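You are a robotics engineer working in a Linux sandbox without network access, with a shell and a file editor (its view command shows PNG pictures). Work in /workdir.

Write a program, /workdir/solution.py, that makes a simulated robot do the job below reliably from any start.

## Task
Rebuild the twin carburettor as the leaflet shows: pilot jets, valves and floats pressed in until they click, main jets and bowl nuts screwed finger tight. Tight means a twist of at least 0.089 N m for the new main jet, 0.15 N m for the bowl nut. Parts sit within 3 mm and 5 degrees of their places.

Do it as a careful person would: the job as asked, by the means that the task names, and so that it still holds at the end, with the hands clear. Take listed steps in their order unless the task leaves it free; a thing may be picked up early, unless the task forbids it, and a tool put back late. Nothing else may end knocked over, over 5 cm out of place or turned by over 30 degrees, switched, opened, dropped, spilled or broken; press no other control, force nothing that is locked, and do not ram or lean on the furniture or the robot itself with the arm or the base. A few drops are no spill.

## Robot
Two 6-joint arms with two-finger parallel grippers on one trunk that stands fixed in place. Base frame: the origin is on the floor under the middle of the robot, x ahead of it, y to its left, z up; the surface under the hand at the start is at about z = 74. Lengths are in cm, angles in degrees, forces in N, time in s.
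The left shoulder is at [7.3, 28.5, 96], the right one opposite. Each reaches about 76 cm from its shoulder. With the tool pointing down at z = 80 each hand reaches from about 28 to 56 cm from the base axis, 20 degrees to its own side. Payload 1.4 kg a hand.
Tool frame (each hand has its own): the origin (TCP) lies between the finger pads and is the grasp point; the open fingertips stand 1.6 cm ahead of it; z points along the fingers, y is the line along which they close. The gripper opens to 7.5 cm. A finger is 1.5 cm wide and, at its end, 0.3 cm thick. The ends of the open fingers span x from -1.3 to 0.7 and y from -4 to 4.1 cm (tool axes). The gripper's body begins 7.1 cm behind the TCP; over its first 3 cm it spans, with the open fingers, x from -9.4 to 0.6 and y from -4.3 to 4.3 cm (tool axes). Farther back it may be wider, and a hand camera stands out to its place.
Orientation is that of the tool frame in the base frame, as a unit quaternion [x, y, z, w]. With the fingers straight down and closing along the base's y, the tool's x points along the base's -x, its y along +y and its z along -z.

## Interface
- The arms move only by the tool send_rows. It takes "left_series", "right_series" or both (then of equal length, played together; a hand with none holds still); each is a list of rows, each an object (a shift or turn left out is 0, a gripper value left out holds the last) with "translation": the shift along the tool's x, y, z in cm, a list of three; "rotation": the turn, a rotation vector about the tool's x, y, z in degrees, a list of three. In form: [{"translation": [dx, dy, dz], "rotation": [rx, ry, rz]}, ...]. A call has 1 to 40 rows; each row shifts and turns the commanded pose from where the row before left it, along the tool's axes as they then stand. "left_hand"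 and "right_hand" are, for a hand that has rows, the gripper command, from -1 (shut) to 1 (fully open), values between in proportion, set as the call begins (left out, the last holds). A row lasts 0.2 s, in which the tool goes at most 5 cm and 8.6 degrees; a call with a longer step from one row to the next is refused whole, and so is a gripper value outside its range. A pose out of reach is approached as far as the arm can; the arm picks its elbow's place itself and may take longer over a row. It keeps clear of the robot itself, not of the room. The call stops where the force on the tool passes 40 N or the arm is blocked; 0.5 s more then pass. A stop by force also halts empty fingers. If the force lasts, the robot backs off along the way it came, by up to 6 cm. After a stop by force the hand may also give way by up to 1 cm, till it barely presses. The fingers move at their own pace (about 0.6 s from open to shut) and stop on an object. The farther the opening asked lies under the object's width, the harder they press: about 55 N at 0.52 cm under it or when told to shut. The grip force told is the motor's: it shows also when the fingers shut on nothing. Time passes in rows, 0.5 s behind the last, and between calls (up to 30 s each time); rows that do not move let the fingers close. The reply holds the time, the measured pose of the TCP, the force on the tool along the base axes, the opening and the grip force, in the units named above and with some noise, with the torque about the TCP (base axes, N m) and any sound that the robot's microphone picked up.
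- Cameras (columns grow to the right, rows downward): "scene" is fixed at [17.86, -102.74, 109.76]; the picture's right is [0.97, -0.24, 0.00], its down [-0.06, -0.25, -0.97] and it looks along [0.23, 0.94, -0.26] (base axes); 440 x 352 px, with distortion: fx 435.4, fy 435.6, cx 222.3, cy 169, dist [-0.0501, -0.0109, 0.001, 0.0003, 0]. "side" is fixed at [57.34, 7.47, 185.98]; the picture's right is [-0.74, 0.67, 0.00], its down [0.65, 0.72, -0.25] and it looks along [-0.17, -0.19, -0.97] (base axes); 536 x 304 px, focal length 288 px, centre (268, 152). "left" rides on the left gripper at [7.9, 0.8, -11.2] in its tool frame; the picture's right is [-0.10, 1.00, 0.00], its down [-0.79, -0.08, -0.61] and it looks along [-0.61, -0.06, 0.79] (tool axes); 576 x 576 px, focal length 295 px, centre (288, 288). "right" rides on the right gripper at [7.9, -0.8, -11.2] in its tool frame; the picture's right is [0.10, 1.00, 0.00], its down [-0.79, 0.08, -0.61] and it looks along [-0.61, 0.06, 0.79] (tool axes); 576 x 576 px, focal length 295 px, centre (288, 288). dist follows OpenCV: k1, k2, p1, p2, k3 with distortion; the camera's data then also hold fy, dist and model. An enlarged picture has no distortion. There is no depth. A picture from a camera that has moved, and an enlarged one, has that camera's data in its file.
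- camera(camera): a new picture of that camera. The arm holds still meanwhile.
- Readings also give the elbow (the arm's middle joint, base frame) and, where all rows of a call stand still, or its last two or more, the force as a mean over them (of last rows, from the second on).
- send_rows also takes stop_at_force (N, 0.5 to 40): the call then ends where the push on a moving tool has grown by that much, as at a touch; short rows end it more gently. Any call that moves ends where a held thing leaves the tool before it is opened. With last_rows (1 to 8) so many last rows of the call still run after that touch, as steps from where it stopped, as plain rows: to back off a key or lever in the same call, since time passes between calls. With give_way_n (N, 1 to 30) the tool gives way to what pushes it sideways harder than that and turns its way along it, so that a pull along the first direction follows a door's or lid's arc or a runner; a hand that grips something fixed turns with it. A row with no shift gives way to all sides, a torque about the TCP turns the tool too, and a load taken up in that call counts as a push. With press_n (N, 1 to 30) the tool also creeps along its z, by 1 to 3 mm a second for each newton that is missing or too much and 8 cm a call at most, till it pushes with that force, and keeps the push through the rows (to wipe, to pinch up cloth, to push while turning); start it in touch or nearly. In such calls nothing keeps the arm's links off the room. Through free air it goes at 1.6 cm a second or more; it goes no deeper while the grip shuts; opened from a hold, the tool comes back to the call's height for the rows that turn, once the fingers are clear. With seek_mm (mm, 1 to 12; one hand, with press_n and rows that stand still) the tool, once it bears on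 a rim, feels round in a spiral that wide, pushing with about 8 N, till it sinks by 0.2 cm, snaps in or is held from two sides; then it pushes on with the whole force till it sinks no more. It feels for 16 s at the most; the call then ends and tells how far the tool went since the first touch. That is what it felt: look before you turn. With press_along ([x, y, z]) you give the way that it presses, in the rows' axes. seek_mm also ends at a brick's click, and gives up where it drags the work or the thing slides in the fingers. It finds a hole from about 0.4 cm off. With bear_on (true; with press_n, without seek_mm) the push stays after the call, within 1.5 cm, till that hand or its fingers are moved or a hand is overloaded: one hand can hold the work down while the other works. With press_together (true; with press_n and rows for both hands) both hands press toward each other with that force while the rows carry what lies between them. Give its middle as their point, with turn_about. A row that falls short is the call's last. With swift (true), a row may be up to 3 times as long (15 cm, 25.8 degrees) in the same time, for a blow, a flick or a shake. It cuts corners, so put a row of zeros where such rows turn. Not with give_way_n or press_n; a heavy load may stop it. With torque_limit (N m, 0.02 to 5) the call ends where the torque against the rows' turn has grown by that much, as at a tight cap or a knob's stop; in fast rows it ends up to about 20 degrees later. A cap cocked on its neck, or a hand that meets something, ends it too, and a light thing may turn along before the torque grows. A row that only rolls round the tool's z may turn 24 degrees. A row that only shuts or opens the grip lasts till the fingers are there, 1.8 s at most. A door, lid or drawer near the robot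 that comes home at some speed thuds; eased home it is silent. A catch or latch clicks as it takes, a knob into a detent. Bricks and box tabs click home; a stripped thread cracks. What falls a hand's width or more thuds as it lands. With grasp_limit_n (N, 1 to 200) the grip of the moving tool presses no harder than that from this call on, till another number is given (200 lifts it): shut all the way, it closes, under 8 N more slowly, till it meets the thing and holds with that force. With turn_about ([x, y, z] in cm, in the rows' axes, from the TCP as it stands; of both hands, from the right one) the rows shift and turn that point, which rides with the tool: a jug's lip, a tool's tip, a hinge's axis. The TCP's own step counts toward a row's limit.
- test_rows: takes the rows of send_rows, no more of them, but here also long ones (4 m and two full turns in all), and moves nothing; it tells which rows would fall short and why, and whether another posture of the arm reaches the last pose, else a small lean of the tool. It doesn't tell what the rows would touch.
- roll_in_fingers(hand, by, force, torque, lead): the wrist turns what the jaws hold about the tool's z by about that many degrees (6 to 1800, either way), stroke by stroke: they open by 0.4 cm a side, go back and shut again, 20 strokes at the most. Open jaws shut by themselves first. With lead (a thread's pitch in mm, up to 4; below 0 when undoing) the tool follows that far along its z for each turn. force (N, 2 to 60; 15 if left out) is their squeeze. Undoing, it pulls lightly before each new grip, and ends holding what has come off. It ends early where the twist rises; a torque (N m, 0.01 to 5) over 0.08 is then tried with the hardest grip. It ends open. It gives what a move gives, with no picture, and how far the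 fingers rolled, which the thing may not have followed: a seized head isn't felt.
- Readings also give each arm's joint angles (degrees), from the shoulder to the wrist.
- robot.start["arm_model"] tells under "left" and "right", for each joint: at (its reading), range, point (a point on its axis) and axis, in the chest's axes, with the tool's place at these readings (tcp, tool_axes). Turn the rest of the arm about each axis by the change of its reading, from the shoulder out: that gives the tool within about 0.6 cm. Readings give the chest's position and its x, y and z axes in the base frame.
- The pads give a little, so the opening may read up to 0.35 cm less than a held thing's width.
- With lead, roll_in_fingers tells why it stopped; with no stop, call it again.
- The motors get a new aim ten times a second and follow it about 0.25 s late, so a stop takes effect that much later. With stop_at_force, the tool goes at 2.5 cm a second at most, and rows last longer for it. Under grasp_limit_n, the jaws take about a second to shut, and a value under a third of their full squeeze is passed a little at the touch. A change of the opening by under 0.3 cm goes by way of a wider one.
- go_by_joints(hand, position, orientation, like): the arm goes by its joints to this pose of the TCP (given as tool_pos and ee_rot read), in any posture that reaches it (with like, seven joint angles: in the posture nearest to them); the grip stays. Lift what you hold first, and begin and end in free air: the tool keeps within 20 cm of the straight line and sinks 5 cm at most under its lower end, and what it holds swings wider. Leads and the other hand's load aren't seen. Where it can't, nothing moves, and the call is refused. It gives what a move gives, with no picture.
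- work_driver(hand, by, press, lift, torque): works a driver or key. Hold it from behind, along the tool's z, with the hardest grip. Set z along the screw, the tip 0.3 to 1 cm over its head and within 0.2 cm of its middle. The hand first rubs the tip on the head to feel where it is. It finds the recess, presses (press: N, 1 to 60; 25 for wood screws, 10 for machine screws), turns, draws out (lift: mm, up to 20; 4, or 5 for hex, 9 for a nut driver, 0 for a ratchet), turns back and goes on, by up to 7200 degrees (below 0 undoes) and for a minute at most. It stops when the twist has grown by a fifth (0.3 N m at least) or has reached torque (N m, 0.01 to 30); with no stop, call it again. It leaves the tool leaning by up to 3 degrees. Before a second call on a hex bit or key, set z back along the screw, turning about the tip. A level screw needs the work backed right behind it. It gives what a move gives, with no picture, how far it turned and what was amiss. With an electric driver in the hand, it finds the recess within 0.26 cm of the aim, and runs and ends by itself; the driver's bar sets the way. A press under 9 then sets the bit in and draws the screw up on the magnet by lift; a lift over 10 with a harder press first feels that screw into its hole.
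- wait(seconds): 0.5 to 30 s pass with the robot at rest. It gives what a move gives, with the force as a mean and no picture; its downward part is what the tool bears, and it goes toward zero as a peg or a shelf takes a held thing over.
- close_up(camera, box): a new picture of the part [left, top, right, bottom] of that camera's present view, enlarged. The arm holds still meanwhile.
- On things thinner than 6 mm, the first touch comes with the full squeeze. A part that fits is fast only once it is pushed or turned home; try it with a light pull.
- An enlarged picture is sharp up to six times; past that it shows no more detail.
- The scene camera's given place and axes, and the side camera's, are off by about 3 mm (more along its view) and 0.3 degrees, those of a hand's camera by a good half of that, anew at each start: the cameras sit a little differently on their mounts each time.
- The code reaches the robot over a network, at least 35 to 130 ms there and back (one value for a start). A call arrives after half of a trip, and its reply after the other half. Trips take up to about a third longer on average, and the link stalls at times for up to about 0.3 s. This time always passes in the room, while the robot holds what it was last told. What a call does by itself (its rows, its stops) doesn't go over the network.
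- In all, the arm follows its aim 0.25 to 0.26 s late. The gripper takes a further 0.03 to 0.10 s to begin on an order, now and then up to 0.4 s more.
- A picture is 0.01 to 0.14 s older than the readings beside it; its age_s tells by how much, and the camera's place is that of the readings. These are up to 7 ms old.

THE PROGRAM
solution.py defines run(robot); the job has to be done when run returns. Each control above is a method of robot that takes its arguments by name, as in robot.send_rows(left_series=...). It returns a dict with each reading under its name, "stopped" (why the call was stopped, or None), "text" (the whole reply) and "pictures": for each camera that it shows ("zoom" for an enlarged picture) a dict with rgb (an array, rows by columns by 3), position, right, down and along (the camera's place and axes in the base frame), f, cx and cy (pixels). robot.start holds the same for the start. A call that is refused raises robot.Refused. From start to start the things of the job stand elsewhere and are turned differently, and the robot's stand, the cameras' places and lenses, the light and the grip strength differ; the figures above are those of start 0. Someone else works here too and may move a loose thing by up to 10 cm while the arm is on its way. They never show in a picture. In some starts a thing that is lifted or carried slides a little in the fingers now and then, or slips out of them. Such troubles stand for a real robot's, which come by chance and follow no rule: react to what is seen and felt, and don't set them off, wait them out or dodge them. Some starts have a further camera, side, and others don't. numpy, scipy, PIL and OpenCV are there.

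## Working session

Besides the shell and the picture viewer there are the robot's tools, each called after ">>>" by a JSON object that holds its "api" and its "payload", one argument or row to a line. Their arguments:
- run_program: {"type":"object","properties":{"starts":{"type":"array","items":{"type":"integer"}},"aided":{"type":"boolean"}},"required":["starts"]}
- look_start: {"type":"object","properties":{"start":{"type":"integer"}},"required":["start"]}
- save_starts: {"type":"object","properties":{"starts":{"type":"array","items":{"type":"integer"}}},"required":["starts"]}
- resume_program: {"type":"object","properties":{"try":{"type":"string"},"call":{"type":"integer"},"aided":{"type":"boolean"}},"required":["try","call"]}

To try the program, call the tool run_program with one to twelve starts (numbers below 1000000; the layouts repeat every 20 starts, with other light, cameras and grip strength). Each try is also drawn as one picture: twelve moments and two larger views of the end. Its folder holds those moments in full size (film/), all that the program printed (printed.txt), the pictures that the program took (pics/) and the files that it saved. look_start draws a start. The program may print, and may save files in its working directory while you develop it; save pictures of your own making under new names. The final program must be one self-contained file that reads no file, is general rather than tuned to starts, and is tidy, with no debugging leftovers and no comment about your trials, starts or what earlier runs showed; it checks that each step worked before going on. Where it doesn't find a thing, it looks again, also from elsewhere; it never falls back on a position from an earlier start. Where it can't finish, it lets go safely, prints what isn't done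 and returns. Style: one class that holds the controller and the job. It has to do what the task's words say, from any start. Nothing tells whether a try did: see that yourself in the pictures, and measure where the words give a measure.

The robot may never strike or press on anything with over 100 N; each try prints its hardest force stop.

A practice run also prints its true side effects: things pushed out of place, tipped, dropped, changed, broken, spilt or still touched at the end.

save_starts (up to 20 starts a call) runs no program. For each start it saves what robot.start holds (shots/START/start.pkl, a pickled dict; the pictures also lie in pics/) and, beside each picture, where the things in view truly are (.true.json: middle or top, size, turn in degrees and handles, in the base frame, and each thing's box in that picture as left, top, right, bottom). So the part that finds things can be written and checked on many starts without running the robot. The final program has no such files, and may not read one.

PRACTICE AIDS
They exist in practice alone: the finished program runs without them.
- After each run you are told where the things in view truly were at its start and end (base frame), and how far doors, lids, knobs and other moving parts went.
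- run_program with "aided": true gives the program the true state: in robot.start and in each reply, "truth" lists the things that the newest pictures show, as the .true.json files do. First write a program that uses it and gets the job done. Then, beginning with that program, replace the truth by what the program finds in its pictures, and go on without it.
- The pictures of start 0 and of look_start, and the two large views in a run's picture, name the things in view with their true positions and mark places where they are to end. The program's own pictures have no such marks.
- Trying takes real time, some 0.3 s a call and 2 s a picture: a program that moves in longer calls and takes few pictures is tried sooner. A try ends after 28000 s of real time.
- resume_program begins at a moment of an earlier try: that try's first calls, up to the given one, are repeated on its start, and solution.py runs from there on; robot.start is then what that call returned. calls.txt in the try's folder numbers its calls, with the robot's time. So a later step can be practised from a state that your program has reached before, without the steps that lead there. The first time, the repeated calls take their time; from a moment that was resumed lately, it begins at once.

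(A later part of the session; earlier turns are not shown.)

>>> {"api": "run_program", "payload": {
  "starts": [63,64,65,66,67,69,72,77,78],
  "aided": true
}}

```text
start 63: the program ran to its end; ended at 1939 s after 1130 calls; force stops 0; side effects: cb bowl0 is still touched; picture: runs/037_start63/film.png
truly, at the start (base frame, cm): twin carburettor middle [54.0, -10.7, 80.2], turned -97.0 degrees; emulsion tube middle [37.5, 4.2, 76.4], turned 42.0 degrees; bowl gasket middle [52.8, 9.0, 75.9], turned -90.0 degrees; carburettor bowl middle [56.8, 25.3, 76.3], turned -166.0 degrees; emulsion tube middle [40.9, -8.8, 75.6], turned -144.0 degrees; bowl gasket middle [52.8, -41.0, 75.9], turned -90.0 degrees; carburettor bowl middle [53.2, -28.9, 76.5], turned 104.0 degrees; new main jet middle [37.2, 16.2, 77.5], turned -90.0 degrees; new pilot jet middle [45.7, 16.8, 75.9], turned -95.0 degrees; float valve middle [49.0, 14.6, 75.7], turned 140.0 degrees; carburettor float middle [44.6, 31.5, 75.2], turned -170.0 degrees; bowl nut middle [44.0, 21.1, 76.7], turned -121.0 degrees; new main jet middle [37.2, -33.8, 77.5], turned -90.0 degrees; new pilot jet middle [39.8, -43.9, 75.9], turned 35.0 degrees; float valve middle [44.3, -36.6, 75.7], turned -57.0 degrees; carburettor float middle [36.1, -18.2, 75.2], turned 157.0 degrees
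truly, at the end (base frame, cm): twin carburettor middle [53.6, -11.5, 80.2], turned -97.0 degrees; emulsion tube middle [54.2, -6.1, 85.7], turned -17.0 degrees; bowl gasket middle [54.3, -6.1, 84.9], turned -97.0 degrees; carburettor bowl middle [39.9, -5.7, 78.8], turned -138.0 degrees; bowl gasket middle [53.0, -16.9, 84.9], turned -97.0 degrees; carburettor bowl middle [53.2, -28.9, 76.5], turned 104.0 degrees; new main jet middle [54.2, -6.1, 87.4], turned -47.0 degrees; carburettor float middle [54.4, -6.1, 85.2], turned -97.0 degrees; bowl nut middle [44.0, 21.1, 76.7], turned -121.0 degrees; carburettor float middle [53.2, -17.0, 85.2], turned -97.0 degrees; bowl nut middle [54.1, -52.2, 75.9], turned -54.0 degrees; carburettor parts board middle [47.0, 14.0, 75.7], turned -90.0 degrees; carburettor parts board middle [47.0, -36.0, 75.7], turned -90.0 degrees; carburettor leaflet middle [73.3, -3.8, 87.3], turned -91.0 degrees
Setback: dropped on purpose
Setback: the pilot jet is not seen in its place
Setback: the float is not where it was
Setback: the bowl is not seen in the hand
Setback: the bowl is not seen in the hand
Setback: something holds the hand up
Setback: the bowl is not seen in the hand
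Setback: something holds the hand up
Setback: the bowl is not seen in the hand

start 64: the program ran to its end; ended at 1912 s after 876 calls; force stops 0; side effects: none; picture: runs/037_start64/film.png
truly, at the start (base frame, cm): twin carburettor middle [30.8, -6.3, 80.2], turned -23.0 degrees; emulsion tube middle [30.3, 6.2, 75.6], turned 155.0 degrees; bowl gasket middle [37.1, 13.7, 75.9], turned -89.0 degrees; carburettor bowl middle [36.9, 23.7, 76.5], turned -89.0 degrees; emulsion tube middle [18.2, -40.1, 75.6], turned -47.0 degrees; bowl gasket middle [37.8, -36.0, 75.9], turned -90.0 degrees; carburettor bowl middle [41.0, -24.3, 76.5], turned -21.0 degrees; new main jet middle [21.4, 20.7, 77.5], turned -89.0 degrees; new pilot jet middle [18.9, 12.6, 75.1], turned 95.0 degrees; float valve middle [35.0, 30.2, 74.9], turned 38.0 degrees; carburettor float middle [26.3, 21.2, 76.0], turned -176.0 degrees; bowl nut middle [26.6, 9.4, 76.7], turned 83.0 degrees; new main jet middle [22.2, -28.8, 77.5], turned -90.0 degrees; new pilot jet middle [25.0, -37.8, 75.9], turned -47.0 degrees; float valve middle [21.2, -45.8, 74.9], turned 48.0 degrees; carburettor float middle [35.3, -44.0, 75.5], turned 171.0 degrees
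truly, at the end (base frame, cm): twin carburettor middle [30.8, -6.3, 80.2], turned -23.0 degrees; bowl gasket middle [38.8, 13.9, 75.9], turned -89.0 degrees; carburettor bowl middle [38.6, 23.9, 76.5], turned -89.0 degrees; emulsion tube middle [35.9, -8.5, 85.7], turned -40.0 degrees; bowl gasket middle [37.8, -36.0, 75.9], turned -90.0 degrees; carburettor bowl middle [41.0, -24.3, 76.5], turned -21.0 degrees; new main jet middle [35.8, -8.5, 87.4], turned -24.0 degrees; float valve middle [35.0, 30.2, 74.9], turned 38.0 degrees; carburettor float middle [28.0, 21.3, 76.0], turned -176.0 degrees; bowl nut middle [28.4, 9.5, 76.7], turned 83.0 degrees; new pilot jet middle [25.0, -5.8, 85.3], turned 25.0 degrees; float valve middle [31.6, -26.0, 75.3], turned -136.0 degrees; carburettor float middle [25.8, -3.9, 85.2], turned -23.0 degrees; bowl nut middle [38.9, -52.0, 75.9], turned 167.0 degrees; carburettor parts board middle [32.9, 18.8, 75.7], turned -89.0 degrees; carburettor parts board middle [32.0, -31.0, 75.7], turned -90.0 degrees
Setback: a board was in the way of the pilot jet
Setback: the pilot jet is out of the hand's sight
Setback: the pilot jet is out of the hand's sight
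Setback: something holds the hand up
Setback: the float valve is out of the hand's sight
Setback: the float valve is out of the hand's sight
Setback: the float valve is out of the hand's sight
Setback: the float valve is out of the hand's sight
Setback: dropped on purpose
Setback: the float valve is out of the hand's sight
Setback: something holds the hand up
Setback: the float valve is out of the hand's sight
Setback: the main jet is out of the hand's sight
Setback: the main jet is out of the hand's sight
Setback: the main jet is out of the hand's sight
Setback: the main jet is out of the hand's sight
Setback: the float is out of the hand's sight
Setback: the float is out of the hand's sight
Setback: the float is out of the hand's sight
Setback: the float is out of the hand's sight
Setback: the float is out of the hand's sight

start 65: the program ran to its end; ended at 1845 s after 1179 calls; force stops 0; side effects: none; picture: runs/037_start65/film.png
truly, at the start (base frame, cm): twin carburettor middle [47.5, -9.8, 80.2], turned -83.0 degrees; emulsion tube middle [31.7, 26.6, 75.6], turned -132.0 degrees; bowl gasket middle [47.8, 9.0, 75.9], turned -90.0 degrees; carburettor bowl middle [51.8, 24.1, 76.4], turned -179.0 degrees; emulsion tube middle [37.4, -13.7, 75.6], turned 171.0 degrees; bowl gasket middle [48.8, -40.6, 75.9], turned -94.0 degrees; carburettor bowl middle [50.5, -27.7, 76.5], turned 100.0 degrees; new main jet middle [32.2, 16.2, 77.5], turned -90.0 degrees; new pilot jet middle [38.8, 27.9, 75.1], turned 147.0 degrees; float valve middle [36.6, -3.3, 74.9], turned -7.0 degrees; carburettor float middle [38.1, 19.0, 76.0], turned -90.0 degrees; bowl nut middle [31.3, -12.9, 75.9], turned 104.0 degrees; new main jet middle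 [33.6, -32.4, 77.5], turned -94.0 degrees; new pilot jet middle [26.4, -33.3, 75.1], turned 152.0 degrees; float valve middle [38.3, -50.9, 74.9], turned -17.0 degrees; carburettor float middle [39.6, -30.0, 76.0], turned -94.0 degrees
truly, at the end (base frame, cm): twin carburettor middle [47.4, -9.8, 80.2], turned -83.0 degrees; bowl gasket middle [46.8, -4.3, 84.9], turned -84.0 degrees; carburettor bowl middle [46.8, -4.3, 86.7], turned 96.0 degrees; bowl gasket middle [48.0, -15.2, 84.9], turned -83.0 degrees; carburettor bowl middle [48.1, -15.3, 86.7], turned 97.0 degrees; carburettor float middle [47.1, -4.3, 85.2], turned -83.0 degrees; bowl nut middle [46.8, -4.3, 87.7], turned 75.0 degrees; carburettor float middle [48.3, -15.2, 85.2], turned -83.0 degrees; bowl nut middle [48.1, -15.2, 87.7], turned 73.0 degrees; fallen leaf middle [30.5, 44.2, 74.2], turned -125.0 degrees; fallen leaf middle [37.0, 53.0, 74.2], turned 153.0 degrees; carburettor parts board middle [43.3, -35.2, 75.7], turned -94.0 degrees; carburettor parts board middle [42.0, 14.0, 75.7], turned -90.0 degrees
Setback: dropped on purpose
Setback: the main jet cannot be brought to its seat
Setback: the main jet cannot be brought to its seat
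Setback: the main jet cannot be brought to its seat
Setback: stopped in row 5 (right hand): the held thing left the tool; the commanded pose is now the measured one
The carburettor is rebuilt.

start 66: the program ran to its end; ended at 2637 s after 1663 calls; force stops 0; side effects: none; picture: runs/037_start66/film.png
truly, at the start (base frame, cm): twin carburettor middle [55.6, -11.5, 80.2], turned -92.0 degrees; emulsion tube middle [39.5, 2.1, 74.5], turned 155.0 degrees; bowl gasket middle [52.8, 9.0, 75.9], turned -90.0 degrees; carburettor bowl middle [52.6, 30.8, 75.7], turned -131.0 degrees; emulsion tube middle [41.8, -20.9, 75.6], turned -61.0 degrees; bowl gasket middle [52.8, -41.0, 75.9], turned -90.0 degrees; carburettor bowl middle [40.2, -49.4, 76.2], turned -169.0 degrees; new main jet middle [37.2, 16.2, 77.5], turned -90.0 degrees; new pilot jet middle [32.8, -0.2, 75.1], turned 56.0 degrees; float valve middle [48.2, 15.5, 75.7], turned 95.0 degrees; carburettor float middle [35.4, 30.3, 75.2], turned -171.0 degrees; bowl nut middle [41.4, -0.3, 75.9], turned -127.0 degrees; new main jet middle [37.2, -33.8, 77.5], turned -90.0 degrees; new pilot jet middle [31.8, -35.6, 75.1], turned 71.0 degrees; float valve middle [46.7, -49.5, 74.9], turned 135.0 degrees; carburettor float middle [39.6, -12.7, 75.2], turned -164.0 degrees
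truly, at the end (base frame, cm): twin carburettor middle [55.6, -11.5, 80.2], turned -92.0 degrees; emulsion tube middle [55.8, -6.0, 85.7], turned -131.0 degrees; bowl gasket middle [55.8, -6.0, 84.9], turned -93.0 degrees; carburettor bowl middle [55.8, -6.0, 86.7], turned -92.0 degrees; emulsion tube middle [55.4, -17.0, 85.7], turned 2.0 degrees; bowl gasket middle [55.4, -17.0, 84.9], turned -92.0 degrees; carburettor bowl middle [55.4, -17.0, 86.7], turned -92.0 degrees; new main jet middle [55.8, -6.0, 87.4], turned -104.0 degrees; new pilot jet middle [54.0, -5.9, 85.3], turned 83.0 degrees; carburettor float middle [56.0, -6.0, 85.2], turned -93.0 degrees; bowl nut middle [55.8, -6.0, 87.7], turned -119.0 degrees; new main jet middle [55.4, -17.0, 87.4], turned -38.0 degrees; carburettor float middle [55.6, -17.0, 85.2], turned -92.0 degrees; bowl nut middle [55.4, -17.0, 87.7], turned -58.0 degrees; fallen leaf middle [42.0, 53.0, 74.2], turned 153.0 degrees; carburettor parts board middle [47.0, -36.0, 75.7], turned -90.0 degrees
Setback: dropped on purpose
Setback: the pilot jet is not seen in its place
Setback: the pilot jet is not seen in its place
The carburettor is rebuilt.

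start 67: the program ran to its end; ended at 2930 s after 1520 calls; force stops 0; side effects: cb valve1 on the floor; picture: runs/037_start67/film.png
truly, at the start (base frame, cm): twin carburettor middle [41.0, -6.0, 80.2], turned -90.0 degrees; emulsion tube middle [32.2, 10.4, 76.4], turned -70.0 degrees; bowl gasket middle [42.8, 14.0, 75.9], turned -90.0 degrees; carburettor bowl middle [33.0, 30.5, 76.3], turned 82.0 degrees; emulsion tube middle [35.5, -25.1, 76.4], turned -136.0 degrees; bowl gasket middle [42.8, -36.0, 75.9], turned -90.0 degrees; carburettor bowl middle [46.5, -24.7, 76.5], turned 149.0 degrees; new main jet middle [27.2, 21.2, 77.5], turned -90.0 degrees; new pilot jet middle [46.2, 7.3, 75.1], turned -138.0 degrees; float valve middle [22.9, 20.3, 74.9], turned 72.0 degrees; carburettor float middle [27.4, 5.1, 75.2], turned -168.0 degrees; bowl nut middle [34.4, 19.1, 76.7], turned -107.0 degrees; new main jet middle [27.2, -28.8, 77.5], turned -90.0 degrees; new pilot jet middle [42.0, -42.1, 75.1], turned 106.0 degrees; float valve middle [22.4, -29.2, 74.9], turned 61.0 degrees; carburettor float middle [38.5, -49.5, 75.2], turned 135.0 degrees
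truly, at the end (base frame, cm): twin carburettor middle [40.9, -6.0, 80.2], turned -90.0 degrees; bowl gasket middle [40.9, -0.5, 84.9], turned -90.0 degrees; carburettor bowl middle [40.9, -0.5, 86.7], turned 90.0 degrees; bowl gasket middle [40.9, -11.5, 84.9], turned -90.0 degrees; carburettor bowl middle [40.9, -11.5, 86.7], turned 90.0 degrees; carburettor float middle [41.2, -0.5, 85.2], turned -90.0 degrees; bowl nut middle [40.9, -0.5, 87.7], turned -171.0 degrees; carburettor float middle [41.2, -11.5, 85.2], turned -90.0 degrees; bowl nut middle [40.9, -11.5, 87.7], turned 65.0 degrees; fallen leaf middle [25.5, 49.2, 74.2], turned -125.0 degrees; fallen leaf middle [32.0, 58.0, 74.2], turned 153.0 degrees; carburettor parts board middle [37.0, -31.0, 75.7], turned -90.0 degrees; carburettor parts board middle [37.0, 19.0, 75.7], turned -90.0 degrees; sweet wrapper middle [53.3, 40.9, 74.0], its own corners [[51.1, 40.6, 74.0], [54.9, 39.5, 74.0], [55.5, 41.2, 74.0], [51.7, 42.4, 74.0]], 100% lying open; big screwdriver middle [60.6, -51.1, 75.3], turned 33.0 degrees
truly, parts that move: choke knob slides from 0 (shut) to 13 (open) mm: 0 at the start, 0 to 0 on the way, 0 at the end; throttle lever turns from 0 (shut) to 75 (open) degrees: -0 at the start, -0 to -0 on the way, -0 at the end
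Setback: dropped on purpose
Setback: the float valve is not seen in its place
Setback: the float valve is not seen in its place
Setback: the float valve is not seen in its place
Setback: stopped in row 4 (right hand): the held thing left the tool; the commanded pose is now the measured one
Setback: stopped in row 4 (left hand): the held thing left the tool; the commanded pose is now the measured one
The carburettor is rebuilt.

start 69: the program ran to its end; ended at 2481 s after 1538 calls; force stops 0; side effects: none; picture: runs/037_start69/film.png
truly, at the start (base frame, cm): twin carburettor middle [39.8, 3.4, 80.2], turned -177.0 degrees; emulsion tube middle [30.3, 13.6, 76.7], turned -109.0 degrees; bowl gasket middle [47.7, 17.3, 75.9], turned -92.0 degrees; carburettor bowl middle [41.9, 40.1, 75.7], turned -40.0 degrees; emulsion tube middle [29.2, -16.0, 75.6], turned 96.0 degrees; bowl gasket middle [47.8, -31.0, 75.9], turned -90.0 degrees; carburettor bowl middle [47.6, -11.8, 76.2], turned 60.0 degrees; new main jet middle [32.4, 25.1, 77.5], turned -92.0 degrees; new pilot jet middle [26.7, 19.6, 75.1], turned -52.0 degrees; float valve middle [36.8, 28.8, 75.7], turned -1.0 degrees; carburettor float middle [49.1, 24.7, 76.0], turned 85.0 degrees; bowl nut middle [37.4, 23.9, 76.7], turned 23.0 degrees; new main jet middle [32.2, -23.8, 77.5], turned -90.0 degrees; new pilot jet middle [36.7, -6.0, 75.1], turned 140.0 degrees; float valve middle [37.4, -25.6, 75.7], turned 51.0 degrees; carburettor float middle [31.2, -38.0, 75.6], turned 103.0 degrees
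truly, at the end (base frame, cm): twin carburettor middle [39.9, 3.4, 80.2], turned -177.0 degrees; bowl gasket middle [45.3, 3.7, 84.9], turned -177.0 degrees; carburettor bowl middle [45.3, 3.7, 86.7], turned -177.0 degrees; bowl gasket middle [34.4, 3.2, 84.9], turned 2.0 degrees; carburettor bowl middle [34.4, 3.2, 86.7], turned -178.0 degrees; new main jet middle [45.4, 3.7, 87.4], turned -119.0 degrees; carburettor float middle [45.4, 3.4, 85.2], turned -178.0 degrees; bowl nut middle [45.4, 3.7, 87.7], turned 38.0 degrees; carburettor float middle [34.4, 2.9, 85.2], turned -177.0 degrees; bowl nut middle [34.4, 3.2, 87.7], turned 101.0 degrees; carburettor parts board middle [42.0, -26.0, 75.7], turned -90.0 degrees; carburettor parts board middle [42.1, 22.5, 75.7], turned -92.0 degrees; pebble middle [56.2, 44.7, 74.2], turned -40.0 degrees
Setback: dropped on purpose
Setback: the pilot jet does not go in
Setback: the float valve is not seen in the hand
Setback: stopped in row 7 (left hand): the held thing left the tool; the commanded pose is now the measured one
Setback: stopped in row 8 (left hand): the held thing left the tool; the commanded pose is now the measured one
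The carburettor is rebuilt.

start 72: the program ran to its end; ended at 2576 s after 1407 calls; force stops 0; side effects: none; picture: runs/037_start72/film.png
truly, at the start (base frame, cm): twin carburettor middle [41.3, -14.3, 80.2], turned -93.0 degrees; emulsion tube middle [23.0, -11.9, 75.6], turned -53.0 degrees; bowl gasket middle [42.8, 4.0, 75.9], turned -90.0 degrees; carburettor bowl middle [42.6, 23.5, 76.2], turned -178.0 degrees; emulsion tube middle [21.0, -39.2, 75.6], turned 174.0 degrees; bowl gasket middle [42.8, -46.0, 75.9], turned -90.0 degrees; carburettor bowl middle [27.6, -22.9, 75.7], turned 170.0 degrees; new main jet middle [27.2, 11.2, 77.5], turned -90.0 degrees; new pilot jet middle [30.3, 3.0, 75.2], turned -70.0 degrees; float valve middle [28.0, -3.3, 74.9], turned -81.0 degrees; carburettor float middle [27.8, 21.2, 75.5], turned 2.0 degrees; bowl nut middle [35.8, 28.7, 75.9], turned -113.0 degrees; new main jet middle [27.2, -38.8, 77.5], turned -90.0 degrees; new pilot jet middle [39.0, -28.9, 75.1], turned 7.0 degrees; float valve middle [36.7, -40.6, 75.7], turned -173.0 degrees; carburettor float middle [42.2, -35.2, 76.0], turned 121.0 degrees
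truly, at the end (base frame, cm): twin carburettor middle [41.1, -14.4, 80.2], turned -94.0 degrees; bowl gasket middle [41.5, -8.9, 84.9], turned -94.0 degrees; carburettor bowl middle [40.7, -19.8, 86.7], turned 86.0 degrees; emulsion tube middle [40.7, -19.9, 85.7], turned 153.0 degrees; bowl gasket middle [40.7, -19.8, 84.9], turned -94.0 degrees; carburettor bowl middle [41.5, -8.9, 86.7], turned 85.0 degrees; carburettor float middle [41.7, -8.9, 85.2], turned -94.0 degrees; bowl nut middle [41.5, -8.9, 87.7], turned 123.0 degrees; new main jet middle [40.7, -19.8, 87.4], turned -44.0 degrees; new pilot jet middle [37.9, -24.3, 75.6], turned 78.0 degrees; float valve middle [42.4, -20.0, 84.9], turned 138.0 degrees; carburettor float middle [41.0, -19.9, 85.2], turned -94.0 degrees; bowl nut middle [40.7, -19.8, 87.7], turned -118.0 degrees; fallen leaf middle [32.0, 48.0, 74.2], turned 153.0 degrees; carburettor parts board middle [37.0, -41.0, 75.7], turned -90.0 degrees; pebble middle [51.2, 29.7, 74.2], turned -40.0 degrees
Setback: dropped on purpose
Setback: the pilot jet is not seen in its place
Setback: the pilot jet is not seen in its place
Setback: the pilot jet is not seen in its place
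Setback: the bowl lies awkwardly in the fingers
The carburettor is rebuilt.

start 77: the program ran to its end; ended at 3832 s after 1934 calls; force stops 0; side effects: cb valve0 on the floor; picture: runs/037_start77/film.png
truly, at the start (base frame, cm): twin carburettor middle [53.8, 3.6, 80.2], turned -109.0 degrees; emulsion tube middle [49.1, 43.8, 75.6], turned 9.0 degrees; bowl gasket middle [52.8, 24.0, 75.9], turned -90.0 degrees; carburettor bowl middle [40.2, 49.1, 75.7], turned -174.0 degrees; emulsion tube middle [55.7, -13.0, 76.4], turned 168.0 degrees; bowl gasket middle [52.8, -26.0, 75.9], turned -90.0 degrees; carburettor bowl middle [40.1, -40.2, 75.7], turned -145.0 degrees; new main jet middle [37.2, 31.2, 77.5], turned -90.0 degrees; new pilot jet middle [33.9, 33.1, 75.1], turned -146.0 degrees; float valve middle [33.1, 28.5, 74.9], turned -79.0 degrees; carburettor float middle [35.7, 14.4, 75.2], turned -172.0 degrees; bowl nut middle [37.0, 7.4, 75.9], turned -157.0 degrees; new main jet middle [37.2, -18.8, 77.5], turned -90.0 degrees; new pilot jet middle [33.2, 7.6, 75.1], turned -116.0 degrees; float valve middle [32.6, -25.8, 74.5], turned 92.0 degrees; carburettor float middle [34.9, -1.2, 75.2], turned -173.0 degrees
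truly, at the end (base frame, cm): twin carburettor middle [53.8, 3.6, 80.2], turned -109.0 degrees; emulsion tube middle [55.6, 8.8, 85.7], turned -74.0 degrees; bowl gasket middle [55.6, 8.8, 84.9], turned -109.0 degrees; carburettor bowl middle [55.6, 8.8, 86.7], turned 71.0 degrees; emulsion tube middle [52.0, -1.6, 85.7], turned 168.0 degrees; bowl gasket middle [52.1, -1.6, 84.9], turned -109.0 degrees; carburettor bowl middle [43.1, -37.8, 75.7], turned -141.0 degrees; new main jet middle [55.6, 8.8, 87.4], turned -57.0 degrees; new pilot jet middle [53.9, 9.4, 85.3], turned -167.0 degrees; carburettor float middle [55.8, 8.7, 85.2], turned -109.0 degrees; bowl nut middle [37.0, 7.4, 75.9], turned -159.0 degrees; new main jet middle [52.0, -1.6, 87.4], turned 92.0 degrees; new pilot jet middle [50.3, -1.0, 85.3], turned -133.0 degrees; float valve middle [57.2, 8.2, 84.8], turned -62.0 degrees; carburettor float middle [52.3, -1.7, 85.2], turned -109.0 degrees; bowl nut middle [33.1, -30.8, 75.9], turned -91.0 degrees
Setback: stopped in row 9 (left hand): the held thing left the tool; the commanded pose is now the measured one
Setback: the float valve is not where it was
Setback: the float valve is not where it was
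Setback: the float valve is not seen in its place
Setback: the float valve is not seen in its place
Setback: the float valve is not seen in its place
Setback: the float valve is not seen in its place
Setback: stopped in row 3 (left hand): the held thing left the tool; the commanded pose is now the measured one
Setback: dropped on purpose
Setback: the main jet cannot be brought to its seat
Setback: something holds the hand up
Setback: stopped in row 12 (right hand): the held thing left the tool; the commanded pose is now the measured one

start 78: the program ran to its end; ended at 1743 s after 1062 calls; force stops 0; side effects: none; picture: runs/037_start78/film.png
truly, at the start (base frame, cm): twin carburettor middle [42.6, -10.9, 80.2], turned -87.0 degrees; emulsion tube middle [26.7, -7.9, 75.6], turned -46.0 degrees; bowl gasket middle [43.3, 8.5, 75.9], turned -91.0 degrees; carburettor bowl middle [46.8, 20.2, 76.5], turned -58.0 degrees; emulsion tube middle [32.8, -0.8, 75.6], turned 93.0 degrees; bowl gasket middle [42.8, -41.0, 75.9], turned -90.0 degrees; carburettor bowl middle [42.8, -31.0, 76.5], turned -90.0 degrees; new main jet middle [27.8, 15.9, 77.5], turned -91.0 degrees; new pilot jet middle [32.0, 12.6, 75.9], turned 166.0 degrees; float valve middle [35.0, 15.3, 75.7], turned 62.0 degrees; carburettor float middle [33.5, 32.5, 75.2], turned -99.0 degrees; bowl nut middle [22.1, 21.6, 75.9], turned -139.0 degrees; new main jet middle [27.2, -33.8, 77.5], turned -90.0 degrees; new pilot jet middle [27.4, -24.5, 75.1], turned -34.0 degrees; float valve middle [23.6, -44.9, 74.9], turned -5.0 degrees; carburettor float middle [24.7, -17.0, 75.2], turned 130.0 degrees
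truly, at the end (base frame, cm): twin carburettor middle [42.6, -10.9, 80.2], turned -87.0 degrees; emulsion tube middle [42.9, -16.4, 85.7], turned -54.0 degrees; bowl gasket middle [42.3, -5.4, 84.9], turned -87.0 degrees; carburettor bowl middle [42.3, -5.4, 86.7], turned -87.0 degrees; emulsion tube middle [42.3, -5.4, 85.7], turned 84.0 degrees; bowl gasket middle [42.9, -16.4, 84.9], turned -87.0 degrees; carburettor bowl middle [42.9, -16.4, 86.7], turned -87.0 degrees; new main jet middle [42.3, -5.4, 87.4], turned -34.0 degrees; new pilot jet middle [40.5, -5.5, 85.3], turned 159.0 degrees; float valve middle [44.0, -5.3, 84.9], turned 106.0 degrees; carburettor float middle [42.6, -5.4, 85.2], turned -87.0 degrees; bowl nut middle [42.3, -5.4, 87.7], turned -168.0 degrees; new pilot jet middle [41.1, -16.5, 85.3], turned 174.0 degrees; carburettor float middle [43.1, -16.4, 85.2], turned -87.0 degrees; bowl nut middle [42.9, -16.4, 87.7], turned 131.0 degrees; carburettor parts board middle [37.0, -36.0, 75.7], turned -90.0 degrees
Setback: dropped on purpose
The carburettor is rebuilt.
```

```bash
cd /workdir; sort -k2 -n /tmp/mem.txt | tail -1; pkill -f mem.sh; dev/sum 037 130 12
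```

```text
== 63
205 t371 SETBACK dropped on purpose
327 t632 SETBACK the pilot jet is not seen in its place
912 t1600 SETBACK the float is not where it was
1105 t1909 SETBACK the bowl is not seen in the hand
1110 t1914 SETBACK the bowl is not seen in the hand
1114 t1922 SETBACK something holds the hand up
1119 t1926 SETBACK the bowl is not seen in the hand
1124 t1934 SETBACK something holds the hand up
1129 t1938 SETBACK the bowl is not seen in the hand
CRASH Traceback (most recent call last):
1130 t1938 END 12 cpu 312.74 mem 406
== 64
212 t386 SETBACK a board was in the way of the pilot jet
215 t410 SETBACK the pilot jet is out of the hand's sight
274 t531 SETBACK the pilot jet is out of the hand's sight
289 t560 SETBACK something holds the hand up
292 t564 SETBACK SKIPPED pilot jet 1
295 t598 SETBACK the float valve is out of the hand's sight
300 t625 SETBACK the float valve is out of the hand's sight
358 t756 SETBACK the float valve is out of the hand's sight
363 t792 SETBACK the float valve is out of the hand's sight
366 t796 SETBACK SKIPPED float valve 0
 # 383 send_rows None ['heard: thud']
384 t852 SETBACK dropped on purpose
== 65
437 t663 SETBACK dropped on purpose
518 t818 SETBACK the main jet cannot be brought to its seat
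575 t917 SETBACK the main jet cannot be brought to its seat
628 t1027 SETBACK the main jet cannot be brought to its seat
629 t1027 SETBACK SKIPPED main jet 1
801 t1278 SETBACK stopped in row 5 (right hand): the held thing left the tool
1179 t1845 END 15 cpu 208.53 mem 390
== 66
 # 187 send_rows None ['heard: thud']
188 t344 SETBACK dropped on purpose
307 t597 SETBACK the pilot jet is not seen in its place
443 t910 SETBACK the pilot jet is not seen in its place
1663 t2637 END 16 cpu 320.31 mem 390
== 67
 # 143 send_rows None ['heard: pop']
 # 226 send_rows None ['heard: thud']
 # 227 send_rows None ['heard: thud, thud']
227 t405 SETBACK dropped on purpose
351 t677 SETBACK the float valve is not seen in its place
494 t1026 SETBACK the float valve is not seen in its place
655 t1416 SETBACK the float valve is not seen in its place
656 t1416 SETBACK SKIPPED float valve 1
1201 t2268 SETBACK stopped in row 4 (right hand): the held thing left the tool
1311 t2537 SETBACK stopped in row 4 (left hand): the held thing left the tool
1520 t2930 END 15 cpu 299.43 mem 440
== 69
 # 162 send_rows None ['heard: thud']
163 t278 SETBACK dropped on purpose
 # 295 send_rows None ['heard: pop']
 # 297 send_rows None ['heard: pop']
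 # 299 send_rows None ['heard: pop']
 # 311 send_rows None ['heard: pop']
 # 313 send_rows None ['heard: pop']
 # 315 send_rows None ['heard: pop']
 # 330 send_rows None ['heard: pop']
 # 332 send_rows None ['heard: pop']
 # 334 send_rows None ['heard: pop']
 # 346 send_rows None ['heard: pop']
== 72
 # 197 send_rows None ['heard: thud']
198 t375 SETBACK dropped on purpose
324 t672 SETBACK the pilot jet is not seen in its place
467 t1022 SETBACK the pilot jet is not seen in its place
617 t1343 SETBACK the pilot jet is not seen in its place
618 t1343 SETBACK SKIPPED pilot jet 1
1086 t2052 SETBACK the bowl lies awkwardly in the fingers
1407 t2576 END 15 cpu 301.51 mem 344
== 77
 # 223 send_rows stopped in row 9 (left hand): the held thing left the tool ['heard: thud, thud']
223 t379 SETBACK stopped in row 9 (left hand): the held thing left the tool
348 t707 SETBACK the float valve is not where it was
462 t1017 SETBACK the float valve is not where it was
711 t1566 SETBACK the float valve is not seen in its place
834 t1853 SETBACK the float valve is not seen in its place
973 t2164 SETBACK the float valve is not seen in its place
1131 t2525 SETBACK the float valve is not seen in its place
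1132 t2525 SETBACK SKIPPED float valve 1
1285 t2762 SETBACK stopped in row 3 (left hand): the held thing left the tool
 # 1340 send_rows None ['heard: thud']
1341 t2827 SETBACK dropped on purpose
== 78
 # 144 send_rows None ['heard: pop']
 # 146 send_rows None ['heard: pop']
 # 149 send_rows None ['heard: pop']
 # 165 send_rows None ['heard: pop']
 # 167 send_rows None ['heard: pop']
 # 169 send_rows None ['heard: pop']
 # 179 send_rows None ['heard: pop']
 # 182 send_rows None ['heard: pop']
 # 186 send_rows None ['heard: pop']
 # 217 send_rows None ['heard: thud']
218 t350 SETBACK dropped on purpose
1062 t1743 END 17 cpu 195.89 mem 382sort: cannot read: /tmp/mem.txt: No such file or directory
```

```bash
cd /workdir; ls; wc src/*; cat dev/sum dev/lg
```

```text
dev
pics
runs
shots
solution.py
src
src_026
src_027
src_033
src_034
start0
   219    999   7897 src/a_geometry.py
   118    706   5775 src/b_shapes.py
   146   1074   8402 src/c_vision.py
   237   1767  13533 src/d_things.py
    89    561   4599 src/e_calibration.py
   333   2443  19074 src/f_finding.py
   324   2365  17944 src/g_planning.py
   157    973   8570 src/h_control.py
   440   2775  24927 src/i_handling.py
   132    616   6122 src/j_job.py
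  2195  14279 116843 total
#!/bin/bash
for d in /workdir/runs/$1_start*; do echo "== ${d##*start}"; grep -E "SETBACK|CRASH|END|leant|pop|crack|thud|Error" $d/log.txt | sed 's/; the commanded pose is now the measured one//;s/  */ /g' | cut -c1-${2:-150} | head -${3:-14}; done
#!/bin/bash
# dev/lg RUN START FROM TO
awk -v a=$3 -v b=$4 '{n=($1=="#")?$2:$1; if(n+0>=a && n+0<=b) print}' /workdir/runs/$1_start$2/log.txt | sed 's/  */ /g;s/\b0\././g' | cut -c1-${5:-170}
```

```bash
cd /workdir; cat src/j_job*
```

```text
    # ------------------------------------------------------------ the job

    def next_carry(self, kind, chamber):
        """The part to move next for this step, its carry, and whether that ends at the seat.

        Of two parts, each goes where it is the easier to bring. Where no grip gets at either, room is made first.
        """
        def chain(part, to, relays):
            return best_chain(self.arms.values(), self.others(part), part, self.seat_of(kind, to), relays)

        def trouble(part, to):
            distance = length((part.pose - self.seat_of(kind, to))[:3, 3])
            return min(40, chain(part, to, 0).cost) + distance / 20 - 100 * (distance < 5 and to == chamber)

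        parts = self.loose(kind)
        if len(parts) > 1:
            parts.sort(key=lambda part: trouble(part, chamber) - trouble(part, 1 - chamber))
        for part in parts:
            if carries := chain(part, chamber, 3).carries:
                self.show("plan", part, carries)
                return part, carries[0], len(carries) == 1
        obstacle = find_obstacle(self.arms.values(), self.others(part), part, self.seat_of(kind, chamber))
        self.trace("OBSTACLE", obstacle and obstacle.kind.name)
        if obstacle and obstacle.kind is TRAY:
            self.slide_away(obstacle, part)
            raise RuntimeError(f"a board was in the way of the {kind.name}")
        carry = obstacle and best_removal(self.arms.values(), self.others(obstacle), obstacle, middle_of(part))
        if not carry:
            self.lose(part, "cannot be brought to its seat")
        return obstacle, carry, False

    def fetch(self, kind, chamber):
        """Brings a part of that kind over its seat; gives the arm that holds it."""
        for _ in range(8):
            part, carry, last = self.next_carry(kind, chamber)
            arm = self.use(carry.hand)
            if not self.pick(arm, part, carry):
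                continue
            self.bring(arm, seat_station if last else rest_station, carry.end.pose)
            if last:
                return arm
            self.put_down(arm, carry.end.pose)
        raise RuntimeError(f"the {kind.name} does not get to its seat")

    def install(self, kind, chamber):
        part = self.fitted(kind, chamber)
        if part is None:
            arm = self.fetch(kind, chamber)
            part = arm.held
            self.insert(arm, chamber)
            part.chamber = chamber
        elif kind.twist:
            arm = self.take_head(part)
        else:
            arm = None if self.clicked else self.press_again(part)
        if kind.twist:
            arm = self.screw(arm)
        elif arm:
            self.let_go(arm, kind.release, 3)
        self.check_seated(arm, part)
        if kind is VALVE:
            self.check_seated(self.arm_at_work(), self.fitted(TUBE, chamber))

    def free_hand(self, arm):
        """After a failure: draws the hand up, and sets what it still holds down on a free spot."""
        part = arm.held
        arm.mishaps.append(arm.tool)
        self.send(arm, [arm.tool], rest=8)
        if part and arm.opening < part.width / 2:
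            arm.held, self.things = None, self.others(part) if part.chamber is None else self.things
        elif part and (part.chamber is not None or arm.opening > part.width):
            self.let_go(arm, part.kind.release, 2)
        self.send(arm, [forward(arm.hand, within_reach(arm.hand, raised(arm.tool, 3)))], pace=0.8)
        if arm.held:
            self.attempt(self.locate_held, arm)
            station, way = best_refuge(arm, self.others(part))
            self.travel(arm, raised(way.tool, station.lift))
            self.put_down(arm, station.pose)

    def free_hands(self):
        """Tells whether both hands could be emptied and drawn clear."""
        return all([any(self.attempt(self.free_hand, arm) for _ in range(3))
                    for arm in self.arms.values() if arm.held or arm.tool[2, 3] < BENCH + RIM + 8])

    def attempt(self, step, *arguments):
        """Tells whether the step worked out."""
        try:
            step(*arguments)
        except (RuntimeError, self.robot.Refused) as failure:
            print("Setback:", failure)
            self.trace("SETBACK", failure)
            return False
        return True

    def do_step(self, kind, chamber, attempt):
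        """Installs a part; it looks over the bench first where none is known, and now and then after a setback."""
        self.trace("=====", kind.name, chamber, attempt)
        self.step, count = (kind.name, chamber), sum(thing.kind is kind for thing in self.things)
        if (count < 2 or attempt % 3 == 2) if attempt else not (self.loose(kind) or self.fitted(kind, chamber)):
            self.search(kind, attempt)
        if self.loose(kind) or self.fitted(kind, chamber):
            self.install(kind, chamber)
        else:
            self.look_in_seat(kind, chamber)
        self.save(kind, chamber)

    def look_in_seat(self, kind, chamber):
        """A part that is nowhere on the bench may be in its seat after all."""
        part = Record(kind=kind, pose=self.seat_of(kind, chamber), chamber=chamber, done=False)
        self.things.append(part)
        self.check_seated(None, part)
        part.done &= not kind.twist

    def steps_left(self):
        return [step for step in itertools.product(LEAFLET_ORDER, (0, 1)) if not getattr(self.fitted(*step), "done", False)]

    def rebuild(self):
        attempts = collections.Counter()
        while left := self.steps_left():
            kind, chamber = left[0]
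            attempt = attempts[kind.name, chamber]
            attempts[kind.name, chamber] += 1
            if attempt == 10 or not (self.attempt(self.do_step, kind, chamber, attempt) or self.free_hands()):
                break
        if not any(arm.held for arm in self.arms.values()):
            self.attempt(self.use, None)
        print("Not done: " + ", ".join(f"{HANDS[chamber]} {kind.name}" for kind, chamber in left) if left
              else "The carburettor is rebuilt.")


def run(robot):
    Rebuilder(robot).rebuild()
```

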